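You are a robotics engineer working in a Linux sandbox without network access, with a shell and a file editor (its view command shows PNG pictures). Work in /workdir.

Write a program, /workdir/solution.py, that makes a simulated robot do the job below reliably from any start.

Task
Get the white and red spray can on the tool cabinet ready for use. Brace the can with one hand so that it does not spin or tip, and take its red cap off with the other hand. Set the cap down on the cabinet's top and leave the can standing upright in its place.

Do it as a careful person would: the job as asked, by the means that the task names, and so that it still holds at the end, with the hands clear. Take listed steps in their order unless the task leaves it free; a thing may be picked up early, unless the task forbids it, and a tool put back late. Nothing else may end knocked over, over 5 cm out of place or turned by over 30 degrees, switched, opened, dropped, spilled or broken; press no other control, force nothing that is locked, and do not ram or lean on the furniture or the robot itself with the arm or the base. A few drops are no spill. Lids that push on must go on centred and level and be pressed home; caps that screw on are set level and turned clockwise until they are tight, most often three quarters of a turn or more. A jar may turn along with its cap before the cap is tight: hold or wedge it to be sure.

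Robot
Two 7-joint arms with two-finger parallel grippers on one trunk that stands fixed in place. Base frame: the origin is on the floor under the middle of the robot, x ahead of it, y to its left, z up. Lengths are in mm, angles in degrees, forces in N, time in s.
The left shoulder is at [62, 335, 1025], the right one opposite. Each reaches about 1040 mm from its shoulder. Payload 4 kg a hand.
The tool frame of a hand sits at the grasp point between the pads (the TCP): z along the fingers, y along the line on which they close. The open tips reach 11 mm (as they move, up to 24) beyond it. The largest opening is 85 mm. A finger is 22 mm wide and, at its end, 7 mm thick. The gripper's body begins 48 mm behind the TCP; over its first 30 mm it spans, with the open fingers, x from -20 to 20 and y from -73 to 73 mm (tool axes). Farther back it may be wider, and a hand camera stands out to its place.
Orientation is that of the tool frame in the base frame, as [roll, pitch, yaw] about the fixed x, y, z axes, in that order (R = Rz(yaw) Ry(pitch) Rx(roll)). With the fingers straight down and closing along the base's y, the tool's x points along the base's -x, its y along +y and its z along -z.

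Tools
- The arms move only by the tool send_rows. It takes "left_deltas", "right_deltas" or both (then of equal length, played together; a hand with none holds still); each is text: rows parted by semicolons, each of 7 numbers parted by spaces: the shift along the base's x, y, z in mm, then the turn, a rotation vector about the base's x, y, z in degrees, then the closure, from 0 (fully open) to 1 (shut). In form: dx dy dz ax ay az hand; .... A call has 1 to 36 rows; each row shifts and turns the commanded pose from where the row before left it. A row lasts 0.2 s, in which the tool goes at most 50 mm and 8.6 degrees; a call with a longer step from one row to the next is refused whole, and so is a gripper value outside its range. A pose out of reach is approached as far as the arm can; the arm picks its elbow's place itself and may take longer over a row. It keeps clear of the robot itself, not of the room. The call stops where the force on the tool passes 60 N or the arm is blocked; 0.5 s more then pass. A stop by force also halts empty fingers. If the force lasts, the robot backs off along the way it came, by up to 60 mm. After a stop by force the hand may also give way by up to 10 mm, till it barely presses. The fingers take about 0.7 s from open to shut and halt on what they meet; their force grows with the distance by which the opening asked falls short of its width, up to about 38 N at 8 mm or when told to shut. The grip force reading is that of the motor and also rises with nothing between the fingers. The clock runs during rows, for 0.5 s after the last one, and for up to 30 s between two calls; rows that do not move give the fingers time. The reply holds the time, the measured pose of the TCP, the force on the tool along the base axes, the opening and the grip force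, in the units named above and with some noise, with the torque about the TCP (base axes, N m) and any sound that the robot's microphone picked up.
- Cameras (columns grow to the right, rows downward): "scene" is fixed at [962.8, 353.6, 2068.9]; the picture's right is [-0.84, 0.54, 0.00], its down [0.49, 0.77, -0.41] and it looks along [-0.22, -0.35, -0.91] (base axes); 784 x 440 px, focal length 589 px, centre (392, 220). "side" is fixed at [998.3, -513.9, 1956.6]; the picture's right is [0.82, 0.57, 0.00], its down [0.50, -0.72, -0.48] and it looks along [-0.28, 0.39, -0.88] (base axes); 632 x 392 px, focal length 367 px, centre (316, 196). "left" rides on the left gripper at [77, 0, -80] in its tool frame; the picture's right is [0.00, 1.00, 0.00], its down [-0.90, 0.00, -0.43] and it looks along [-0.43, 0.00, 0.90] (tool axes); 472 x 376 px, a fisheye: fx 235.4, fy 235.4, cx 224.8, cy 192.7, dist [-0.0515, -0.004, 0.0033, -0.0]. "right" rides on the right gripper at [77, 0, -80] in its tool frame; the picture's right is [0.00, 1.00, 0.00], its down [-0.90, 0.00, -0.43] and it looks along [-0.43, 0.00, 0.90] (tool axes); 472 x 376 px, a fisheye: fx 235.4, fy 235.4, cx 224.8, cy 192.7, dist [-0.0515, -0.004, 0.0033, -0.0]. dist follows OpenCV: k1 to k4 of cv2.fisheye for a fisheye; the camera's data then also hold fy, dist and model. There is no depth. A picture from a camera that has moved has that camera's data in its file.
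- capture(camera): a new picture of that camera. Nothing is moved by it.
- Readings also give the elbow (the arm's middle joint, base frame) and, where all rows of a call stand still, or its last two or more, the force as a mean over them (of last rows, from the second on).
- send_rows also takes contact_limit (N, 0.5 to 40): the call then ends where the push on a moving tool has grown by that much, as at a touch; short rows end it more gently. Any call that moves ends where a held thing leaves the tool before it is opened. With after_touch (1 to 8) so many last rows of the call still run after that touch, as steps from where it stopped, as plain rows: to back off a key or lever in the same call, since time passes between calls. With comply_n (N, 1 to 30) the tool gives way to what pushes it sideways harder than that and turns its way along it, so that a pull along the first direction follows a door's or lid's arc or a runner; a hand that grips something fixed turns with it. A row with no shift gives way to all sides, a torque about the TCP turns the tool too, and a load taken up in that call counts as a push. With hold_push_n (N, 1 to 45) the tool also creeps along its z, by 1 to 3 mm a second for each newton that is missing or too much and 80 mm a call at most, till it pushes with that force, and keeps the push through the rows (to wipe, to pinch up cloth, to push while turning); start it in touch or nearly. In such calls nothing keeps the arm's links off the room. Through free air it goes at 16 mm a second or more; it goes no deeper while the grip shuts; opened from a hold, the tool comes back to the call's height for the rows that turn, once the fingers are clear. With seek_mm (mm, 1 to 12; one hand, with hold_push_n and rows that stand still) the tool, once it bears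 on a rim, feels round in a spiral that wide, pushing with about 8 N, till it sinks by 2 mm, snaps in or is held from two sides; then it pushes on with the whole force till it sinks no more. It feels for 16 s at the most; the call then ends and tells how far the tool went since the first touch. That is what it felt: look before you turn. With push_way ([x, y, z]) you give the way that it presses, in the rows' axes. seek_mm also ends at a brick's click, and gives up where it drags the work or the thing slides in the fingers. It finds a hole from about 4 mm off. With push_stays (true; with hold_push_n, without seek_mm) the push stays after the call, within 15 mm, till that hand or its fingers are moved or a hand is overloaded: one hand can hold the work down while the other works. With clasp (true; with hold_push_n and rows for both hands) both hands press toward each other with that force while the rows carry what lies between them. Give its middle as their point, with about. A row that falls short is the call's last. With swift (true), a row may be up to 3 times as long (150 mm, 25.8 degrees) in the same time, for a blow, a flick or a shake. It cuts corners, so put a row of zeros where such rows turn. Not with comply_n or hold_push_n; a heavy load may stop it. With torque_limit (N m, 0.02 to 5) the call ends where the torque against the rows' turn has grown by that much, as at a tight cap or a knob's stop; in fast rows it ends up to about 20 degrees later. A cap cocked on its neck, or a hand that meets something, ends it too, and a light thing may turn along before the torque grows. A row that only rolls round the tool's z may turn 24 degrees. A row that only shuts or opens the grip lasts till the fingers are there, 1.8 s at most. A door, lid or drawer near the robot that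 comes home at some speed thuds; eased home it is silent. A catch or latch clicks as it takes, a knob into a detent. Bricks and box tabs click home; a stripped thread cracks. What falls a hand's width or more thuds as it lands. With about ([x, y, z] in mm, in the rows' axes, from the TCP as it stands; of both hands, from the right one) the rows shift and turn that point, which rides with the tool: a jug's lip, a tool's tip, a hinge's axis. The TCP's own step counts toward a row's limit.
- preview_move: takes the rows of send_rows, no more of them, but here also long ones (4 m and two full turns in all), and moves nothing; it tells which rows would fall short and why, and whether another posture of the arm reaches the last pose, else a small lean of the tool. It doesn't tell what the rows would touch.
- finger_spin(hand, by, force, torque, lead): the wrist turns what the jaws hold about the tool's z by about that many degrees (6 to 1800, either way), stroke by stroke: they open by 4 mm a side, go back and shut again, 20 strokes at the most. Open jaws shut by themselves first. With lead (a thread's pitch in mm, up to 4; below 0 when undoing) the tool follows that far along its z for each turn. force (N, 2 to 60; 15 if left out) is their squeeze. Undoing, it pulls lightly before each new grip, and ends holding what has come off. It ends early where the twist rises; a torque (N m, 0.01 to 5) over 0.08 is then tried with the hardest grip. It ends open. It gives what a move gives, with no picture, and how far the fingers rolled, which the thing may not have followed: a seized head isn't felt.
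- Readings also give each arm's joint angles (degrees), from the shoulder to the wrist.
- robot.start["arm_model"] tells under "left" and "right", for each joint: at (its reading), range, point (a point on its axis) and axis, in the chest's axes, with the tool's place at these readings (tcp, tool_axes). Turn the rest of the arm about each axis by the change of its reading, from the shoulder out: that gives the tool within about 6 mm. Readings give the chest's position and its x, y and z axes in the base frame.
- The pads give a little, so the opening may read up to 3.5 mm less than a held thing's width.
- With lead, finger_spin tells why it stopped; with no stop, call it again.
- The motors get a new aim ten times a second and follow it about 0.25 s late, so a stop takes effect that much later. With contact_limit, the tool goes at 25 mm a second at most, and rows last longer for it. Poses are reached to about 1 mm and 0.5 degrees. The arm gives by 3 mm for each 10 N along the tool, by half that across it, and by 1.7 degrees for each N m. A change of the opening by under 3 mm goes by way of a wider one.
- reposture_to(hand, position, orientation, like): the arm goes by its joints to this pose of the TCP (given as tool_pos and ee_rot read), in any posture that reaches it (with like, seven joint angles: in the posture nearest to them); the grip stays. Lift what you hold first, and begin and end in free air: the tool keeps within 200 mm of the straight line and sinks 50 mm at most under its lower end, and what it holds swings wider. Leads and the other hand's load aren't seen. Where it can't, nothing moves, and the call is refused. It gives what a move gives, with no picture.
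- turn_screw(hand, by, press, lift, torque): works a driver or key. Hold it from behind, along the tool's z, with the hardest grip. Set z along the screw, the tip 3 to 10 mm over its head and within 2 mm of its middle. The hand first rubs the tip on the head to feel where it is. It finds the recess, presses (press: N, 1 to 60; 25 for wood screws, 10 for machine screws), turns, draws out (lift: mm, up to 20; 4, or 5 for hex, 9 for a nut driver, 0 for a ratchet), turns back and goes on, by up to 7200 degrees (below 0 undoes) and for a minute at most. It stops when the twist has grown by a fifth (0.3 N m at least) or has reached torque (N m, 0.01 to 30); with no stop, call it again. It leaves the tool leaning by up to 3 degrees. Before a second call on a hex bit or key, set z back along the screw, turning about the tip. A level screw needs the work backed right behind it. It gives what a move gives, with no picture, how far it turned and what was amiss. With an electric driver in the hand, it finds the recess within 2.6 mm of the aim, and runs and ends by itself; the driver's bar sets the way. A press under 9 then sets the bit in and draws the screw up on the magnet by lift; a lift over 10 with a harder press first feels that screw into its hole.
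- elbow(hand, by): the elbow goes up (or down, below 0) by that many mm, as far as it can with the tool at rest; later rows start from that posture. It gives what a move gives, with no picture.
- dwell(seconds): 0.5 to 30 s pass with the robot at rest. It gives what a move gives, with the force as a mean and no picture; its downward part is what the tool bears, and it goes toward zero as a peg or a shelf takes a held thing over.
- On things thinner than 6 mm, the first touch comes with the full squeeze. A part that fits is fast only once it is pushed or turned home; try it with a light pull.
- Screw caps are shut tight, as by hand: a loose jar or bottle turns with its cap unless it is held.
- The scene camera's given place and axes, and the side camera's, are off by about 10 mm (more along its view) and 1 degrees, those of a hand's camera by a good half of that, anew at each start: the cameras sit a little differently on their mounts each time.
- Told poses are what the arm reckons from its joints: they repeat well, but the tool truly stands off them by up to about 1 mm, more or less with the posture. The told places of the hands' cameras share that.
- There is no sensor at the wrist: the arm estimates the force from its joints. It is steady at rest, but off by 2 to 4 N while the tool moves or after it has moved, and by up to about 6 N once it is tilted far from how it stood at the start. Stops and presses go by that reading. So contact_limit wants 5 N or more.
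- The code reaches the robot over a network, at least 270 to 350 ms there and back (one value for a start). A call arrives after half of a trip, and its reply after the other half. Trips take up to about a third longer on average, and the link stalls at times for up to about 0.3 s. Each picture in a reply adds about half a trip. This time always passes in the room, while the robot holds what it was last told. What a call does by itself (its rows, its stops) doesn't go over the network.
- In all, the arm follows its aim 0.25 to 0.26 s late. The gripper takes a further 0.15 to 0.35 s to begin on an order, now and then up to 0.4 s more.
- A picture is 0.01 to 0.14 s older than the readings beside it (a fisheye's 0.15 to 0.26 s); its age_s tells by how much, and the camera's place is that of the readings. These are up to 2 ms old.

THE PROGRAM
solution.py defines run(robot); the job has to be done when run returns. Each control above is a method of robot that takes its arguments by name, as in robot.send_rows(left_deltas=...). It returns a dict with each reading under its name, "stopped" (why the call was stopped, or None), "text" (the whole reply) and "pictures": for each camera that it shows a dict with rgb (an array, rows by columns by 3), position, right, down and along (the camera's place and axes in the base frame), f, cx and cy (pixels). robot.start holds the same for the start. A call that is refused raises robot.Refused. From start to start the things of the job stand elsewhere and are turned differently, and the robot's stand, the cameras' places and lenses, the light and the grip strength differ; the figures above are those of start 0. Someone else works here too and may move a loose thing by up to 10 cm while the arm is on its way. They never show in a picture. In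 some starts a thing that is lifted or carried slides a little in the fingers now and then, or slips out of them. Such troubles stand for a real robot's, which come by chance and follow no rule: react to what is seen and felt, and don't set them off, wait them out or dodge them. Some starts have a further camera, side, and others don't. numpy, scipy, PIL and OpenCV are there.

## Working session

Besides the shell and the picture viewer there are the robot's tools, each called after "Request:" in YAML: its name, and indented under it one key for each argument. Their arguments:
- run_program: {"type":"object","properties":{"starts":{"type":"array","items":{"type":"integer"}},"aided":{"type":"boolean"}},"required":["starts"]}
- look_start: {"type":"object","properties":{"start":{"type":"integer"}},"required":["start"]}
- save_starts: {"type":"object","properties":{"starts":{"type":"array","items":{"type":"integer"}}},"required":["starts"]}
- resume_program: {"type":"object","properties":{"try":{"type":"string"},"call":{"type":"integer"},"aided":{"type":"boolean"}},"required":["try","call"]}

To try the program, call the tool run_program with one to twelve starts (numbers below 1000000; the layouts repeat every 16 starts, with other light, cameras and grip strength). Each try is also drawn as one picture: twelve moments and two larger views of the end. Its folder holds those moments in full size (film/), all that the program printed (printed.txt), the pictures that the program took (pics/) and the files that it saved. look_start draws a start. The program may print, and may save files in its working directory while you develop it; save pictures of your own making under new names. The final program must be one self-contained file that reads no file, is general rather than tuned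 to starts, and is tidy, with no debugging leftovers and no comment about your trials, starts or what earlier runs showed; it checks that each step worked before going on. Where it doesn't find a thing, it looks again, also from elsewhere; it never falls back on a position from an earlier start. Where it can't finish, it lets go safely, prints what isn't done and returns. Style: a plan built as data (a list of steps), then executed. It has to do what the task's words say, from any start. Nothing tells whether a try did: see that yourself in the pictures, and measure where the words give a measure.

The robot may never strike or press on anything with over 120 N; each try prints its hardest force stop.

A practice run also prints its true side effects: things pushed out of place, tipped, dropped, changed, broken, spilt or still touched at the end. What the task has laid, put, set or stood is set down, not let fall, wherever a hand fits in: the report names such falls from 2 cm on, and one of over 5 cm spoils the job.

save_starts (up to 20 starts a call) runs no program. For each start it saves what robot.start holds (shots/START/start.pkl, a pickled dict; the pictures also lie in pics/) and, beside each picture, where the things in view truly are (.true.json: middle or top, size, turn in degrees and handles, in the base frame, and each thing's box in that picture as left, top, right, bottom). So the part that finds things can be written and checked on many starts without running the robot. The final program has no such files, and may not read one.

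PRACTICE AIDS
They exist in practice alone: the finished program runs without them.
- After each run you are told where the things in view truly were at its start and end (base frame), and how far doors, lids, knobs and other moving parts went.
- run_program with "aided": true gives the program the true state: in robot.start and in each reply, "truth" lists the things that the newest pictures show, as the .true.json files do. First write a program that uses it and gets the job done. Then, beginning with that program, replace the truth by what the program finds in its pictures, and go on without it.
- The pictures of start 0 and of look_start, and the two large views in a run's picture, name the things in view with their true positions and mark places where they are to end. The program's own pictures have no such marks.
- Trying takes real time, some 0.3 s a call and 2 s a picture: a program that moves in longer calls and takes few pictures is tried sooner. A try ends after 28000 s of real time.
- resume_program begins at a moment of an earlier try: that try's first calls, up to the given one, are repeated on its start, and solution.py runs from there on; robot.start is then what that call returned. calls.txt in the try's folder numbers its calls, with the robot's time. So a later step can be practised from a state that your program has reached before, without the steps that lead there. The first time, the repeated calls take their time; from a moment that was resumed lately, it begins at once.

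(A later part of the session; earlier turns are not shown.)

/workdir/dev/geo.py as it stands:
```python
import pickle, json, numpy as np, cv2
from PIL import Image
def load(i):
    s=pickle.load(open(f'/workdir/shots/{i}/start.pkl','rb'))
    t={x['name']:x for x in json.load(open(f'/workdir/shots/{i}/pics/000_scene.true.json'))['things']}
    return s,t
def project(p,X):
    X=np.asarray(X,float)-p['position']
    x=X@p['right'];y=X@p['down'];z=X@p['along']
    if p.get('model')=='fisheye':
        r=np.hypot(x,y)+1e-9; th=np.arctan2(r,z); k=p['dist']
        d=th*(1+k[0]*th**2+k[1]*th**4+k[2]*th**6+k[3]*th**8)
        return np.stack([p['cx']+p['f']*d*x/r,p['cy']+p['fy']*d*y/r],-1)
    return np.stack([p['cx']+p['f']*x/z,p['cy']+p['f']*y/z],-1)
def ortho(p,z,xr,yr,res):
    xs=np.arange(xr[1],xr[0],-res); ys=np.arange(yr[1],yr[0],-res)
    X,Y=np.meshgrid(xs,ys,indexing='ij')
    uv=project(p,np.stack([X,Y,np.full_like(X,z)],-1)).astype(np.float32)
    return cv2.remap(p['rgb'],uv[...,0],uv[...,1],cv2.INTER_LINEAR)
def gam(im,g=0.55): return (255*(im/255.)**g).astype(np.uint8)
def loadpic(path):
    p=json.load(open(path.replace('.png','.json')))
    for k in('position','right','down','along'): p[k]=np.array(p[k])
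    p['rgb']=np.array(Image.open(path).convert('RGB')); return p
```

```bash
cd /workdir; cat > /tmp/a.py <<'E'
import sys,glob,re; sys.path.insert(0,'/workdir/dev')
from geo import *; from kin import *
np.set_printoptions(precision=2,suppress=True,linewidth=200)
q0=np.array(load(23)[0]['left_joint angles']); q1=np.array([42.1,-29.6,34.3,113.9,-5,28.2,23.5]); qm=np.array([65.4,-14.4,49.3,88.2,4.6,84.4,120.3])
print(q0,(qm-q0)/(q1-q0))
print(open('runs/008_start17/printed.txt').readline(), load(17)[0]['left_joint angles'])
for i in range(76):
    s,t=load(i); e=s['left_elbow']; w=t['tool cabinet top']['top'][1]+480
    if w-e[1]<135 or abs(s['left_joint angles'][0])>70 or abs(s['right_joint angles'][0])>85 or s['left_tool_pos'][2]>1270: print(i,w-e[1],s['left_joint angles'],s['left_tool_pos'],s['right_joint angles'],s['right_tool_pos'])
E
python3 /tmp/a.py
mkdir -p src; cat > src/10_vision.py <<'E'


# ---------------------------------------------------------------- seeing

class View:
    """A picture and its camera. `error` is the camera's mounting error: shift, then turn, in its own axes."""

    def __init__(self, picture, error=np.zeros(6)):
        axes = np.column_stack([picture["right"], picture["down"], picture["along"]])
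        self.rgb = picture["rgb"]
        self.origin = np.array(picture["position"]) + axes @ error[:3]
        self.axes = axes @ Rotation.from_rotvec(error[3:6]).as_matrix()
        self.focal = np.array([picture["f"], picture.get("fy", picture["f"])])
        self.centre = np.array([picture["cx"], picture["cy"]])
        self.angles = np.linspace(0, 1.5, 600)
        if picture.get("model") == "fisheye":
            self.radii = self.angles * np.polyval([*picture["dist"][::-1], 1], self.angles ** 2)
        else:
            self.radii = np.tan(self.angles)

    def pixels(self, points):
        local = (points - self.origin) @ self.axes
        off = np.linalg.norm(local[..., :2], axis=-1) + 1e-9
        radius = np.interp(np.arctan2(off, local[..., 2]), self.angles, self.radii, right=99)
        return self.centre + self.focal * local[..., :2] * (radius / off)[..., None]

    def rays(self, pixels):
        flat = (pixels - self.centre) / self.focal
        radius = np.linalg.norm(flat, axis=-1, keepdims=True) + 1e-9
        angle = np.interp(radius, self.radii, self.angles)
        return np.concatenate([flat / radius * np.sin(angle), np.cos(angle)], axis=-1) @ self.axes.T

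    def at_height(self, pixels, height):
        rays = self.rays(pixels)
        return self.origin + rays * (height - self.origin[2]) / np.minimum(rays[..., 2:], -1e-3)

    def colours(self, points):
        """The colours seen at a two-dimensional array of points; NaN outside the picture."""
        uv = self.pixels(points).astype(np.float32)
        return cv2.remap(self.rgb.astype(np.float32), uv[..., 0], uv[..., 1], cv2.INTER_LINEAR,
                         borderValue=(np.nan,) * 3)


def red_outlines(view):
    """The outlines of the red patches, in pixels, traced where the redness has fallen to half."""
    zoom = 3
    image = cv2.GaussianBlur(view.rgb.astype(np.float32), (0, 0), 0.6)
    image = cv2.resize(image, None, fx=zoom, fy=zoom, interpolation=cv2.INTER_CUBIC)
    red, green, blue = cv2.split(image)
    redness = red - np.maximum(green, blue) - np.maximum(green - blue, 0)
    near = np.ones((4 * zoom + 1,) * 2, np.uint8)
    core = cv2.dilate((redness > 0.35 * red + 5).astype(np.uint8), near)
    mask = core & ((redness > 0.5 * cv2.dilate(redness, near)) & (redness > 0.12 * red + 4) | (redness > 0.55 * red + 5))
    contours, _ = cv2.findContours(mask, cv2.RETR_EXTERNAL, cv2.CHAIN_APPROX_NONE)
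    large = [c for c in contours if cv2.contourArea(c) > 90 * zoom ** 2]
    return [(c[:: max(1, len(c) // 90), 0] + 0.5) / zoom - 0.5 for c in large]


def cap_misfit(view, rays, centre, axis):
    """By how many pixels each ray misses the outline of a cap with this centre and axis."""
    offset = view.origin - centre
    distance = np.linalg.norm(offset)
    depths = -(rays @ offset)[:, None] + np.linspace(-42, 42, 57)
    points = offset + rays[:, None] * depths[..., None]
    along = points @ axis
    across = np.sqrt(np.maximum((points ** 2).sum(-1) - along ** 2, 0))
    fillet = np.where(along > 0, CAP_FILLET, 1.0)
    radial, axial = across - RADIUS + fillet, np.abs(along) - CAP_HEIGHT / 2 + fillet
    gap = np.hypot(np.maximum(radial, 0), np.maximum(axial, 0)) + np.minimum(np.maximum(radial, axial), 0)
    return (gap - fillet).min(axis=1) * view.focal[0] / distance


def fit_cap(view, outline, axis=UP):
    """The cap that best explains an outline, and the share of the outline that it explains."""
    rays = view.rays(outline)
    middle = unit(rays.mean(axis=0))
    spread = np.linalg.norm(np.cross(rays, middle), axis=1).mean()
    centre = view.origin + middle * 35 / spread
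    for scale in (3.0, 0.5):
        fit = least_squares(lambda c: cap_misfit(view, rays, c, axis), centre, loss="cauchy", f_scale=scale,
                            diff_step=1e-4, max_nfev=25)
        centre = fit.x
    return centre, np.mean(np.abs(fit.fun) < 1.0)
E
cat > /tmp/b.py <<'E'
import sys,glob,re,time; sys.path.insert(0,'/workdir/dev')
from geo import *
from scipy.spatial.transform import Rotation
from scipy.optimize import least_squares
np.set_printoptions(precision=1,suppress=True,linewidth=200)
UP=np.array([0,0,1.]); RADIUS=33; CAP_HEIGHT=46; CAP_FILLET=4
unit=lambda v:v/np.linalg.norm(v)
exec(open('src/10_vision.py').read())
for f in sorted(glob.glob('runs/00[89]_*/data.pkl'))[:8]:
    D=pickle.load(open(f,'rb')); print(f)
    for hh in('left','right'):
      o=[]
      for tag,h,p,tr,pose in D[:8]:
        if h!=hh: continue
        can=np.array([t for t in tr if 'can' in t['name']][0]['centre']); can[2]=1113
        v=View(p); t0=time.time(); fits=[fit_cap(v,o) for o in red_outlines(v)]
        c,q=min(fits,key=lambda x:np.linalg.norm(x[0]-can))
        o.append(f"{(c-can)@v.axes} {q:.2f} n{len(fits)}")
      print('  ',hh[0],*o,round(time.time()-t0,2))
E
python3 /tmp/b.py
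```

```text
[ 81.7 -13.3  58.9  77.   12.1 109.6 160.7] [0.41 0.07 0.39 0.3  0.44 0.31 0.29]
like [ 39.1 -25.6  32.5 113.3  -5.9  25.3  21.5] 5.9703132237703236e-06
 [68.5, -8.2, 36.8, 78.1, 5.1, 108.5, 149.6]
4 309.0 [-96.3, -18.5, -61.4, 75.3, -17.7, 112.8, -150.8] [323.4, 326.8, 1232.6] [45.9, 24.2, -0.3, 40.7, 0.1, 114.9, 133.7] [377.1, 0.8, 1232.3]
9 259.0 [33.6, 10.9, -4.0, 59.9, 0.8, 109.2, 142.8] [361.4, 106.2, 1232.1] [94.2, -11.6, 70.2, 74.5, 11.5, 109.0, 159.4] [351.0, -297.4, 1232.5]
17 115.89999999999998 [68.5, -8.2, 36.8, 78.1, 5.1, 108.5, 149.6] [298.9, 228.0, 1232.2] [42.7, 19.0, 0.2, 48.7, -0.1, 112.3, 137.4] [373.8, -39.8, 1233.0]
23 78.10000000000002 [81.7, -13.3, 58.9, 77.0, 12.1, 109.6, 160.7] [332.3, 317.4, 1232.7] [44.9, 23.3, -1.2, 42.1, 0.5, 114.6, 134.2] [376.1, -6.7, 1233.1]
31 127.0 [67.8, -6.4, 37.2, 76.8, 4.0, 108.2, 150.3] [306.2, 219.1, 1232.9] [33.2, 9.9, -3.4, 61.0, 0.6, 109.0, 143.6] [358.9, -113.6, 1232.5]
33 127.10000000000002 [41.9, -8.2, 16.5, 79.3, 2.5, 108.6, 155.2] [287.5, 242.4, 1232.4] [44.6, 20.4, 2.0, 46.5, -0.8, 113.0, 136.9] [375.0, -27.9, 1232.8]
35 119.0 [93.1, -14.6, 49.6, 79.1, 11.8, 110.0, 139.7] [293.9, 234.9, 1232.7] [41.7, 18.1, -0.4, 50.0, 0.1, 112.0, 138.0] [373.0, -47.1, 1232.8]
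36 132.10000000000002 [40.8, -7.3, 33.5, 77.9, 4.2, 108.4, 173.8] [321.1, 328.8, 1231.7] [43.8, 21.3, -0.7, 45.1, 0.2, 113.4, 135.6] [375.6, -21.2, 1233.0]
41 285.2 [37.0, 15.9, -3.4, 48.1, 1.1, 115.9, 140.1] [368.4, 78.9, 1257.6] [85.5, -11.4, 47.1, 78.5, 8.8, 109.0, 144.1] [298.1, -228.8, 1232.7]
42 120.10000000000002 [57.4, -8.1, 46.3, 72.6, 6.3, 112.8, 171.2] [322.2, 328.3, 1255.3] [45.9, 24.4, -0.5, 40.4, 0.3, 115.2, 133.7] [376.6, 1.5, 1232.9]
43 261.0 [46.8, 17.9, 8.5, 50.4, -2.7, 111.9, 140.3] [373.5, 47.4, 1232.5] [87.9, -13.8, 46.7, 79.5, 10.7, 109.7, 141.6] [291.4, -237.5, 1232.8]
47 110.0 [85.1, -8.9, 49.3, 77.2, 7.0, 108.5, 146.2] [306.0, 219.1, 1232.2] [36.4, 9.7, 0.9, 61.3, -0.2, 109.0, 144.5] [358.2, -114.1, 1232.3]
52 118.10000000000002 [61.3, -8.0, 31.2, 78.3, 4.4, 108.5, 151.1] [296.8, 231.3, 1232.5] [40.8, 17.3, -0.9, 51.1, 0.3, 111.6, 138.4] [372.5, -53.1, 1232.6]
55 106.89999999999998 [66.1, -9.5, 34.3, 79.0, 5.6, 108.7, 149.6] [293.0, 236.2, 1232.1] [41.8, 18.0, 0.1, 50.2, 0.1, 111.9, 138.3] [373.4, -48.7, 1232.4]
57 269.9 [30.2, 15.1, -14.2, 54.8, 3.9, 110.5, 137.4] [368.5, 76.6, 1232.3] [90.9, -12.2, 50.7, 78.2, 9.8, 109.2, 142.3] [300.3, -226.9, 1232.7]
58 89.89999999999998 [73.6, -11.6, 38.4, 79.8, 7.6, 109.2, 146.8] [287.8, 241.3, 1232.6] [45.5, 22.3, 1.2, 43.6, -0.5, 114.0, 135.5] [375.8, -13.6, 1233.1]
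65 74.10000000000002 [83.1, -13.8, 42.6, 72.5, 10.6, 117.5, 143.6] [275.5, 256.2, 1270.5] [41.3, 17.5, -0.4, 50.9, 0.1, 111.6, 138.4] [372.7, -51.6, 1232.4]
67 136.0 [82.9, -12.1, 44.8, 79.1, 9.1, 109.4, 144.3] [293.5, 235.8, 1232.9] [34.1, 11.1, -3.6, 59.6, 0.7, 109.3, 142.6] [361.3, -103.2, 1232.4]
68 116.89999999999998 [56.4, -8.5, 27.3, 78.9, 4.1, 108.6, 152.0] [292.3, 236.7, 1232.5] [42.0, 18.5, -0.4, 49.4, 0.1, 112.1, 137.7] [373.7, -43.4, 1232.4]
69 182.10000000000002 [70.5, -5.7, 39.7, 76.3, 3.8, 108.1, 150.3] [309.6, 213.8, 1232.4] [40.2, 16.7, -1.3, 52.1, 0.4, 111.3, 138.7] [371.5, -58.1, 1231.9]
71 75.0 [81.2, -13.8, 58.1, 77.3, 12.3, 109.8, 160.5] [329.6, 319.9, 1232.5] [41.8, 18.2, -0.4, 49.9, 0.1, 111.9, 137.9] [373.4, -46.2, 1232.6]
73 283.0 [39.3, 14.7, -0.1, 54.8, 0.1, 110.5, 140.5] [369.1, 73.9, 1232.8] [109.3, -10.6, 67.0, 75.0, 10.2, 108.8, 140.7] [317.9, -201.0, 1232.5]
runs/008_start16/data.pkl
   l [-2.  -3.5 10.6] 0.99 n3 [-2.4 -5.  12.8] 1.00 n3 [-2.5 -4.6 10.8] 1.00 n3 [-2.   0.6  5.5] 0.98 n3 0.1
   r [ 2.1 -7.8 -2.2] 0.99 n2 [ 0.3 -7.6 -0.5] 1.00 n2 [ 1.  -7.6 -2.1] 1.00 n2 [ 2.1 -4.3 -6.1] 0.97 n3 0.12
runs/008_start17/data.pkl
   l [-4.4 -5.8 -3.5] 0.97 n2 [-2.9 -6.9 -3.3] 0.98 n2 [-3.5 -6.  -5.7] 0.94 n2 [-3.6 -3.9 -4.4] 0.97 n2 0.08
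   r [-5.2 -4.4  3. ] 1.00 n2 [-6.1 -5.4  7.5] 1.00 n2 [-6.1 -4.9  5. ] 1.00 n2 [-4.1 -1.8  4.9] 1.00 n2 0.07
runs/008_start18/data.pkl
   l [ 4.4 -5.4  5.8] 0.94 n2 [ 5.8 -6.5  9.8] 0.99 n2 [ 4.8 -5.6  6.3] 0.92 n2 [ 3.6 -1.7 -0.5] 0.96 n2 0.09
   r [-0.5 -3.2 14.2] 0.99 n2 [ 0.4 -1.1  8.2] 1.00 n2 [-0.1 -1.8  8.3] 1.00 n2 [ 3.1 -0.3  7.9] 1.00 n2 0.08
runs/008_start19/data.pkl
   l [  4.1 -13.   11.7] 1.00 n2 [  5.1 -12.4  12.6] 0.97 n2 [  4.7 -12.2  10.3] 0.97 n3 [ 3.7 -9.1  4.3] 0.97 n2 0.09
   r [ 1.5 -3.3 14.1] 1.00 n2 [ 2.1 -1.9  9.9] 0.95 n2 [ 2.1 -3.  11.6] 1.00 n2 [ 1.5  0.5 10.8] 1.00 n2 0.07
runs/008_start20/data.pkl
   l [-6.  -0.8 11.9] 0.95 n2 [-7.9 -0.7  9.9] 0.89 n2 [-6.8 -1.6 13.1] 0.93 n2 [-5.6  1.7 11.1] 0.97 n2 0.07
   r [-3.6 -5.8  8.9] 0.98 n2 [-2.9 -8.3 15.1] 0.99 n2 [-2.8 -5.8  9.3] 0.91 n2 [-3.1 -2.3  9.4] 1.00 n2 0.07
runs/008_start21/data.pkl
   l [-5.  -8.6 19.4] 0.90 n2 [-5.  -8.4 17.4] 0.89 n2 [-4.4 -9.  19.9] 0.90 n2 [-4.1 -3.6 11.5] 0.89 n2 0.09
   r [ 1.5 -4.5 10.3] 1.00 n2 [ 1.3 -4.7  7. ] 1.00 n2 [ 1.5 -4.1  6.8] 1.00 n2 [ 2.  -2.7  3.3] 1.00 n2 0.07
runs/008_start22/data.pkl
   l [-4.3 -3.5 27.9] 0.92 n4 [-4.3 -2.2 16.1] 1.00 n3 [-3.6 -2.3 17. ] 0.95 n2 [-2.3  0.7 14.7] 0.98 n2 0.09
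   r [-7.1  3.8 18.7] 1.00 n2 [-6.8  5.4 17.3] 1.00 n2 [-7.4  3.6 22.9] 0.98 n2 [-6.1  5.7 18.5] 0.99 n3 0.15
runs/009_start24/data.pkl
   l [5.3 0.5 7.6] 0.94 n2 [ 4.6 -0.1  7.9] 0.91 n2 [ 5.1 -0.3  9.6] 0.97 n2 [4.3 2.6 6.8] 0.98 n2 0.08
   r [ 0.7 -3.8 -2.2] 1.00 n2 [ 0.6 -4.1 -0.5] 1.00 n2 [ 0.3 -4.7  0.8] 1.00 n2 [-0.9 -1.  -0.4] 1.00 n2 0.11
```

```bash
cd /workdir; cat > /tmp/b.py <<'E'
import sys,glob,re,time; sys.path.insert(0,'/workdir/dev')
from geo import *
from scipy.spatial.transform import Rotation
from scipy.optimize import least_squares
np.set_printoptions(precision=1,suppress=True,linewidth=200)
UP=np.array([0,0,1.]); RADIUS=33; CAP_HEIGHT=46; CAP_FILLET=4
unit=lambda v:v/np.linalg.norm(v)
exec(open('src/10_vision.py').read())
ims=[]
for f in sorted(glob.glob('runs/00[89]_*/data.pkl'))[2:8]:
    D=pickle.load(open(f,'rb'))
    for tag,h,p,tr,pose in D[4:6]:
        v=View(p); m=[t for t in tr if 'top' in t][0]['top']
        xs=np.arange(m[0]+300,m[0]-300,-2.); ys=np.arange(m[1]+400,m[1]-400,-2.)
        X,Y=np.meshgrid(xs,ys,indexing='ij')
        o=gam(np.nan_to_num(v.colours(np.dstack([X,Y,X*0+965])))).copy()
        for a in(-218,218):
            for b in(-328,328): cv2.drawMarker(o,(200-b//2,150-a//2),(255,255,0),0,8)
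        ims.append(o)
Image.fromarray(np.vstack([np.hstack(ims[j*4:j*4+4]) for j in range(3)])).save('/tmp/o.png')
E
python3 /tmp/b.py
```

```text
(no output)
```

View /tmp/o.png

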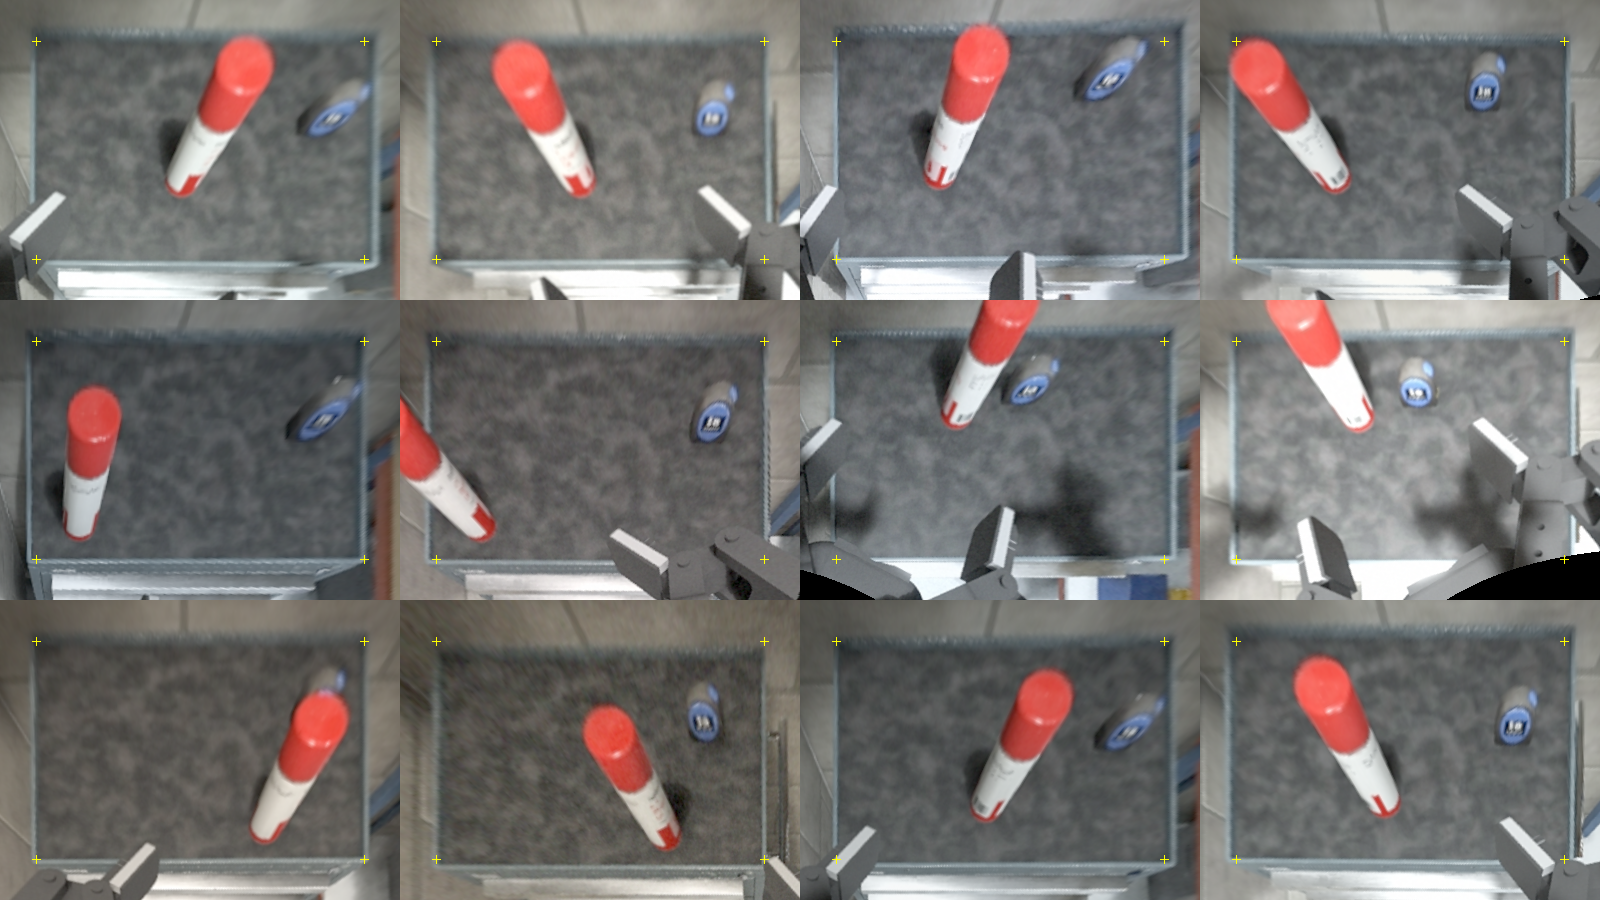

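```bash
cd /workdir && ls -la . dev src runs && cat dev/geo.py && cat dev/kin.py && cat src/10_vision.py
```

```text
.:
total 40
drwxr-xr-x  8 agent agent 4096 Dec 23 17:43 .
drwxr-xr-x 22 root  root  4096 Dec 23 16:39 ..
drwxr-xr-x  2 agent agent 4096 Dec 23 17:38 dev
drwxr-xr-x  2 agent agent 4096 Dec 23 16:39 pics
drwxr-xr-x 21 agent agent 4096 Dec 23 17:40 runs
drwxr-xr-x 78 agent agent 4096 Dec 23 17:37 shots
-rw-r--r--  1 agent agent 5235 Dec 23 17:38 solution.py
drwxr-xr-x  2 agent agent 4096 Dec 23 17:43 src
drwxr-xr-x  3 agent agent 4096 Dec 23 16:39 start0

dev:
total 32
drwxr-xr-x 2 agent agent 4096 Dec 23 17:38 .
drwxr-xr-x 8 agent agent 4096 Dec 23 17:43 ..
-rw-r--r-- 1 agent agent  985 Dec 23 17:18 exp1.py
-rw-r--r-- 1 agent agent  914 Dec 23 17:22 exp2.py
-rw-r--r-- 1 agent agent 1292 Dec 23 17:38 exp3.py
-rw-r--r-- 1 agent agent 1984 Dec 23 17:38 exp_common.py
-rw-r--r-- 1 agent agent 1197 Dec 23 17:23 geo.py
-rw-r--r-- 1 agent agent 1959 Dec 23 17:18 kin.py

runs:
total 84
drwxr-xr-x 21 agent agent 4096 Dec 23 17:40 .
drwxr-xr-x  8 agent agent 4096 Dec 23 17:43 ..
drwxr-xr-x  4 agent agent 4096 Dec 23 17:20 002_start12
drwxr-xr-x  4 agent agent 4096 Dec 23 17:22 003_start5
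drwxr-xr-x  4 agent agent 4096 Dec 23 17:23 004_start5
drwxr-xr-x  4 agent agent 4096 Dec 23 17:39 008_start16
drwxr-xr-x  4 agent agent 4096 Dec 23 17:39 008_start17
drwxr-xr-x  4 agent agent 4096 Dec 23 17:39 008_start18
drwxr-xr-x  4 agent agent 4096 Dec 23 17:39 008_start19
drwxr-xr-x  4 agent agent 4096 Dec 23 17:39 008_start20
drwxr-xr-x  4 agent agent 4096 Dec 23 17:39 008_start21
drwxr-xr-x  4 agent agent 4096 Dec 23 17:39 008_start22
drwxr-xr-x  4 agent agent 4096 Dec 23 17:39 008_start23
drwxr-xr-x  4 agent agent 4096 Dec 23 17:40 009_start24
drwxr-xr-x  4 agent agent 4096 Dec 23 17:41 009_start25
drwxr-xr-x  4 agent agent 4096 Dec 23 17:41 009_start26
drwxr-xr-x  4 agent agent 4096 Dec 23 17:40 009_start27
drwxr-xr-x  4 agent agent 4096 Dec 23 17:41 009_start28
drwxr-xr-x  4 agent agent 4096 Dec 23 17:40 009_start29
drwxr-xr-x  4 agent agent 4096 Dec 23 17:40 009_start30
drwxr-xr-x  4 agent agent 4096 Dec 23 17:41 009_start31

src:
total 16
drwxr-xr-x 2 agent agent 4096 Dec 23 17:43 .
drwxr-xr-x 8 agent agent 4096 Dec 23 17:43 ..
-rw-r--r-- 1 agent agent 4246 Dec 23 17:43 10_vision.py
import pickle, json, numpy as np, cv2
from PIL import Image
def load(i):
    s=pickle.load(open(f'/workdir/shots/{i}/start.pkl','rb'))
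    t={x['name']:x for x in json.load(open(f'/workdir/shots/{i}/pics/000_scene.true.json'))['things']}
    return s,t
def project(p,X):
    X=np.asarray(X,float)-p['position']
    x=X@p['right'];y=X@p['down'];z=X@p['along']
    if p.get('model')=='fisheye':
        r=np.hypot(x,y)+1e-9; th=np.arctan2(r,z); k=p['dist']
        d=th*(1+k[0]*th**2+k[1]*th**4+k[2]*th**6+k[3]*th**8)
        return np.stack([p['cx']+p['f']*d*x/r,p['cy']+p['fy']*d*y/r],-1)
    return np.stack([p['cx']+p['f']*x/z,p['cy']+p['f']*y/z],-1)
def ortho(p,z,xr,yr,res):
    xs=np.arange(xr[1],xr[0],-res); ys=np.arange(yr[1],yr[0],-res)
    X,Y=np.meshgrid(xs,ys,indexing='ij')
    uv=project(p,np.stack([X,Y,np.full_like(X,z)],-1)).astype(np.float32)
    return cv2.remap(p['rgb'],uv[...,0],uv[...,1],cv2.INTER_LINEAR)
def gam(im,g=0.55): return (255*(im/255.)**g).astype(np.uint8)
def loadpic(path):
    p=json.load(open(path.replace('.png','.json')))
    for k in('position','right','down','along'): p[k]=np.array(p[k])
    p['rgb']=np.array(Image.open(path).convert('RGB')); return p
import numpy as np, cv2
from scipy.spatial.transform import Rotation as Rot

def hand_axes(yaw, pitch):
    a, p = np.radians([yaw, pitch])
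    z = np.array([np.cos(p)*np.cos(a), np.cos(p)*np.sin(a), -np.sin(p)])
    x = np.array([np.sin(p)*np.cos(a), np.sin(p)*np.sin(a), np.cos(p)])
    return np.column_stack([x, np.cross(z, x), z])

class Arm:
    def __init__(self, start, hand):
        m = start["arm_model"][hand]
        chest = np.array(start["chest position"]); A = np.array(start["chest axes"]).T
        self.at = np.array(m["at"]); self.range = np.array(m["range"])
        ax = np.array(m["axis"]) @ A.T
        self.axis = ax/np.linalg.norm(ax,axis=1)[:,None]
        self.point = np.array(m["point"]) @ A.T + chest
        self.tcp = A @ m["tcp"] + chest
        self.R = Rot.from_matrix(A @ np.array(m["tool_axes"]).T).as_matrix()
    def fk(self, q):
        R = np.eye(3); t = np.zeros(3); pts=[]; axs=[]
        for a,p,d in zip(self.axis,self.point,np.radians(q-self.at)):
            pts.append(R@p+t); axs.append(R@a)
            S = cv2.Rodrigues(a*d)[0]
            t = t + R@(p-S@p); R = R@S
        return R@self.tcp+t, R@self.R, np.array(pts), np.array(axs)
    def ik(self, pos, R, q, rest=None, n=60):
        q = np.array(q,float); W=300.
        for i in range(n):
            p,Rc,pts,axs = self.fk(q)
            e = np.r_[pos-p, W*cv2.Rodrigues(R@Rc.T)[0].ravel()]
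            J = np.vstack([np.cross(axs,p-pts).T, W*axs.T])
            Ji = J.T@np.linalg.inv(J@J.T+ (25+np.linalg.norm(e)*5)*np.eye(6))
            dq = np.degrees(Ji@e)
            if rest is not None and i<n-15:
                dq += 0.3*(np.eye(7)-np.linalg.pinv(J)@J)@(rest-q)
            dq *= min(1,20/(np.abs(dq).max()+1e-9))
            q = np.clip(q+dq,self.range[:,0]+3,self.range[:,1]-3)
            if np.abs(dq).max()<0.02: break
        p,Rc,_,_ = self.fk(q)
        return q, np.linalg.norm(np.r_[pos-p, W*cv2.Rodrigues(R@Rc.T)[0].ravel()])


# ---------------------------------------------------------------- seeing

class View:
    """A picture and its camera. `error` is the camera's mounting error: shift, then turn, in its own axes."""

    def __init__(self, picture, error=np.zeros(6)):
        axes = np.column_stack([picture["right"], picture["down"], picture["along"]])
        self.rgb = picture["rgb"]
        self.origin = np.array(picture["position"]) + axes @ error[:3]
        self.axes = axes @ Rotation.from_rotvec(error[3:6]).as_matrix()
        self.focal = np.array([picture["f"], picture.get("fy", picture["f"])])
        self.centre = np.array([picture["cx"], picture["cy"]])
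        self.angles = np.linspace(0, 1.5, 600)
        if picture.get("model") == "fisheye":
            self.radii = self.angles * np.polyval([*picture["dist"][::-1], 1], self.angles ** 2)
        else:
            self.radii = np.tan(self.angles)

    def pixels(self, points):
        local = (points - self.origin) @ self.axes
        off = np.linalg.norm(local[..., :2], axis=-1) + 1e-9
        radius = np.interp(np.arctan2(off, local[..., 2]), self.angles, self.radii, right=99)
        return self.centre + self.focal * local[..., :2] * (radius / off)[..., None]

    def rays(self, pixels):
        flat = (pixels - self.centre) / self.focal
        radius = np.linalg.norm(flat, axis=-1, keepdims=True) + 1e-9
        angle = np.interp(radius, self.radii, self.angles)
        return np.concatenate([flat / radius * np.sin(angle), np.cos(angle)], axis=-1) @ self.axes.T

    def at_height(self, pixels, height):
        rays = self.rays(pixels)
        return self.origin + rays * (height - self.origin[2]) / np.minimum(rays[..., 2:], -1e-3)

    def colours(self, points):
        """The colours seen at a two-dimensional array of points; NaN outside the picture."""
        uv = self.pixels(points).astype(np.float32)
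        return cv2.remap(self.rgb.astype(np.float32), uv[..., 0], uv[..., 1], cv2.INTER_LINEAR,
                         borderValue=(np.nan,) * 3)


def red_outlines(view):
    """The outlines of the red patches, in pixels, traced where the redness has fallen to half."""
    zoom = 3
    image = cv2.GaussianBlur(view.rgb.astype(np.float32), (0, 0), 0.6)
    image = cv2.resize(image, None, fx=zoom, fy=zoom, interpolation=cv2.INTER_CUBIC)
    red, green, blue = cv2.split(image)
    redness = red - np.maximum(green, blue) - np.maximum(green - blue, 0)
    near = np.ones((4 * zoom + 1,) * 2, np.uint8)
    core = cv2.dilate((redness > 0.35 * red + 5).astype(np.uint8), near)
    mask = core & ((redness > 0.5 * cv2.dilate(redness, near)) & (redness > 0.12 * red + 4) | (redness > 0.55 * red + 5))
    contours, _ = cv2.findContours(mask, cv2.RETR_EXTERNAL, cv2.CHAIN_APPROX_NONE)
    large = [c for c in contours if cv2.contourArea(c) > 90 * zoom ** 2]
    return [(c[:: max(1, len(c) // 90), 0] + 0.5) / zoom - 0.5 for c in large]


def cap_misfit(view, rays, centre, axis):
    """By how many pixels each ray misses the outline of a cap with this centre and axis."""
    offset = view.origin - centre
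    distance = np.linalg.norm(offset)
    depths = -(rays @ offset)[:, None] + np.linspace(-42, 42, 57)
    points = offset + rays[:, None] * depths[..., None]
    along = points @ axis
    across = np.sqrt(np.maximum((points ** 2).sum(-1) - along ** 2, 0))
    fillet = np.where(along > 0, CAP_FILLET, 1.0)
    radial, axial = across - RADIUS + fillet, np.abs(along) - CAP_HEIGHT / 2 + fillet
    gap = np.hypot(np.maximum(radial, 0), np.maximum(axial, 0)) + np.minimum(np.maximum(radial, axial), 0)
    return (gap - fillet).min(axis=1) * view.focal[0] / distance


def fit_cap(view, outline, axis=UP):
    """The cap that best explains an outline, and the share of the outline that it explains."""
    rays = view.rays(outline)
    middle = unit(rays.mean(axis=0))
    spread = np.linalg.norm(np.cross(rays, middle), axis=1).mean()
    centre = view.origin + middle * 35 / spread
    for scale in (3.0, 0.5):
        fit = least_squares(lambda c: cap_misfit(view, rays, c, axis), centre, loss="cauchy", f_scale=scale,
                            diff_step=1e-4, max_nfev=25)
        centre = fit.x
    return centre, np.mean(np.abs(fit.fun) < 1.0)
```

```bash
cd /workdir && cat dev/exp_common.py && cat dev/exp3.py && ls runs/009_start24 runs/009_start24/* | head -60
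```

```text
np.set_printoptions(precision=1,suppress=True,linewidth=200)
class X:
    def __init__(s,robot):
        s.r=robot; s.st=robot.start; s.arm={h:Arm(robot.start,h) for h in('left','right')}; s.grip={'left':0,'right':0}
    def pose(s,h): return np.array(s.st[h+'_tool_pos']),Rot.from_euler('xyz',s.st[h+'_ee_rot'],degrees=True).as_matrix()
    def log(s,tag,r):
        if 'left_tool_pos' in r: s.st=r
        print('==',tag,'t',r.get('clock'),'stopped',r.get('stopped'))
        for h in('left','right'):
            if h+'_tool_pos' in r: print('  ',h,r[h+'_tool_pos'],r[h+'_ee_rot'],'F',r[h+'_ft_force'],'T',r[h+'_ft_torque'],'w',r[h+'_grip_width'],'ff',r[h+'_finger_force'],'q',r[h+'_joint angles'],'el',r[h+'_elbow'])
        extra=[l for l in r['text'].split('\n') if not l.startswith(('left_','right_','chest','clock'))]
        print('   extra',extra,'pics',list(r.get('pictures',{})))
        for t in []:
            print('   truth',t)
        return r
    def rows(s,h,pos,R=None,grip=None,step=25,n=None,still=0):
        p,R0=s.pose(h); R=R0 if R is None else R
        if grip is not None: s.grip[h]=grip
        d=np.array(pos)-p; w=Rot.from_matrix(R@R0.T).as_rotvec(degrees=True)
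        n=n or max(1,int(np.ceil(max(np.linalg.norm(d)/step,np.linalg.norm(w)/6))))
        rows=[np.r_[d/n,w/n,s.grip[h]]]*n+[np.r_[np.zeros(6),s.grip[h]]]*still
        return '; '.join(' '.join(f'{v:.3f}' for v in r) for r in rows)
    def move(s,tag,h,pos,R=None,grip=None,step=25,n=None,still=0,**k):
        return s.log(tag,s.r.send_rows(**{h+'_deltas':s.rows(h,pos,R,grip,step,n,still)},**k))
    def repo(s,h,pos,R):
        rest=np.array([20,30,0,90,0,-30,0.]); q,e=s.arm[h].ik(pos,R,rest,rest); print('like',q,e)
        return s.log('repo '+h,s.r.reposture_to(hand=h,position=list(map(float,pos)),orientation=list(map(float,Rot.from_matrix(R).as_euler('xyz',degrees=True))),like=list(map(float,q))))
    def cap(s,*c):
        for x in c: s.log('cap '+x,s.r.capture(camera=x))
import pickle
def run(robot):
    x=X(robot); data=[]
    def can_now(r): return np.array([t for t in r['truth'] if 'can' in t['name']][0]['centre'])
    can=can_now(robot.start); last=[None]
    def snap(tag,h):
        r=robot.capture(camera=h); data.append((tag,h,r['pictures'][h],r['truth'],x.pose(h)))
        s=[(t['name'][:4],t.get('centre')) for t in r['truth'] if t['name'][:4] in('pene','tape')]
        if s!=last[0]: print('T',tag,h,x.st['clock'],s)
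        last[0]=s; return r
    mid=np.clip(can[1],-150,150); P={};R={}
    for h,sg in(('left',1),('right',-1)):
        P[h]=np.array([np.clip(can[0]-280,480,660),mid+sg*150,1270]); d=can-P[h]
        R[h]=hand_axes(np.degrees(np.arctan2(d[1],d[0])),25)
        x.repo(h,P[h],R[h])
    for roll in(-40,40,0):
        Z=Rot.from_euler('z',roll,degrees=True).as_matrix()
        x.log('roll',robot.send_rows(**{h+'_deltas':x.rows(h,P[h],R[h]@Z,n=10,still=2) for h in P}))
        for h in P: r=snap(f'roll{roll}',h)
    for h in P:
        can=can_now(r); d=can-P[h]; Rn=hand_axes(np.degrees(np.arctan2(d[1],d[0])),30)
        x.move('near',h,np.r_[can[:2],1125]-130*Rn[:,2],Rn,still=1,step=35)
        r=snap('near',h)
        x.move('back',h,P[h],R[h],step=45)
    snap('end','left')
    pickle.dump(data,open('data.pkl','wb'))
runs/009_start24/calls.txt
runs/009_start24/data.pkl
runs/009_start24/film.png
runs/009_start24/printed.txt
runs/009_start24/solution.py

runs/009_start24:
calls.txt
data.pkl
film
film.png
pics
printed.txt
solution.py

runs/009_start24/film:
00_0s.png
01_7s.png
02_7s.png
03_15s.png
04_15s.png
05_22s.png
06_22s.png
07_30s.png
08_30s.png
09_36s.png
10_36s.png
11_39s.png

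runs/009_start24/pics:
000_left.json
000_left.png
000_right.json
000_right.png
000_scene.json
000_scene.png
000_side.json
000_side.png
006_left.json
006_left.png
007_right.json
007_right.png
010_left.json
010_left.png
011_right.json
011_right.png
013_left.json
013_left.png
014_right.json
014_right.png
017_left.json
017_left.png
021_right.json
021_right.png
023_left.json
023_left.png
```

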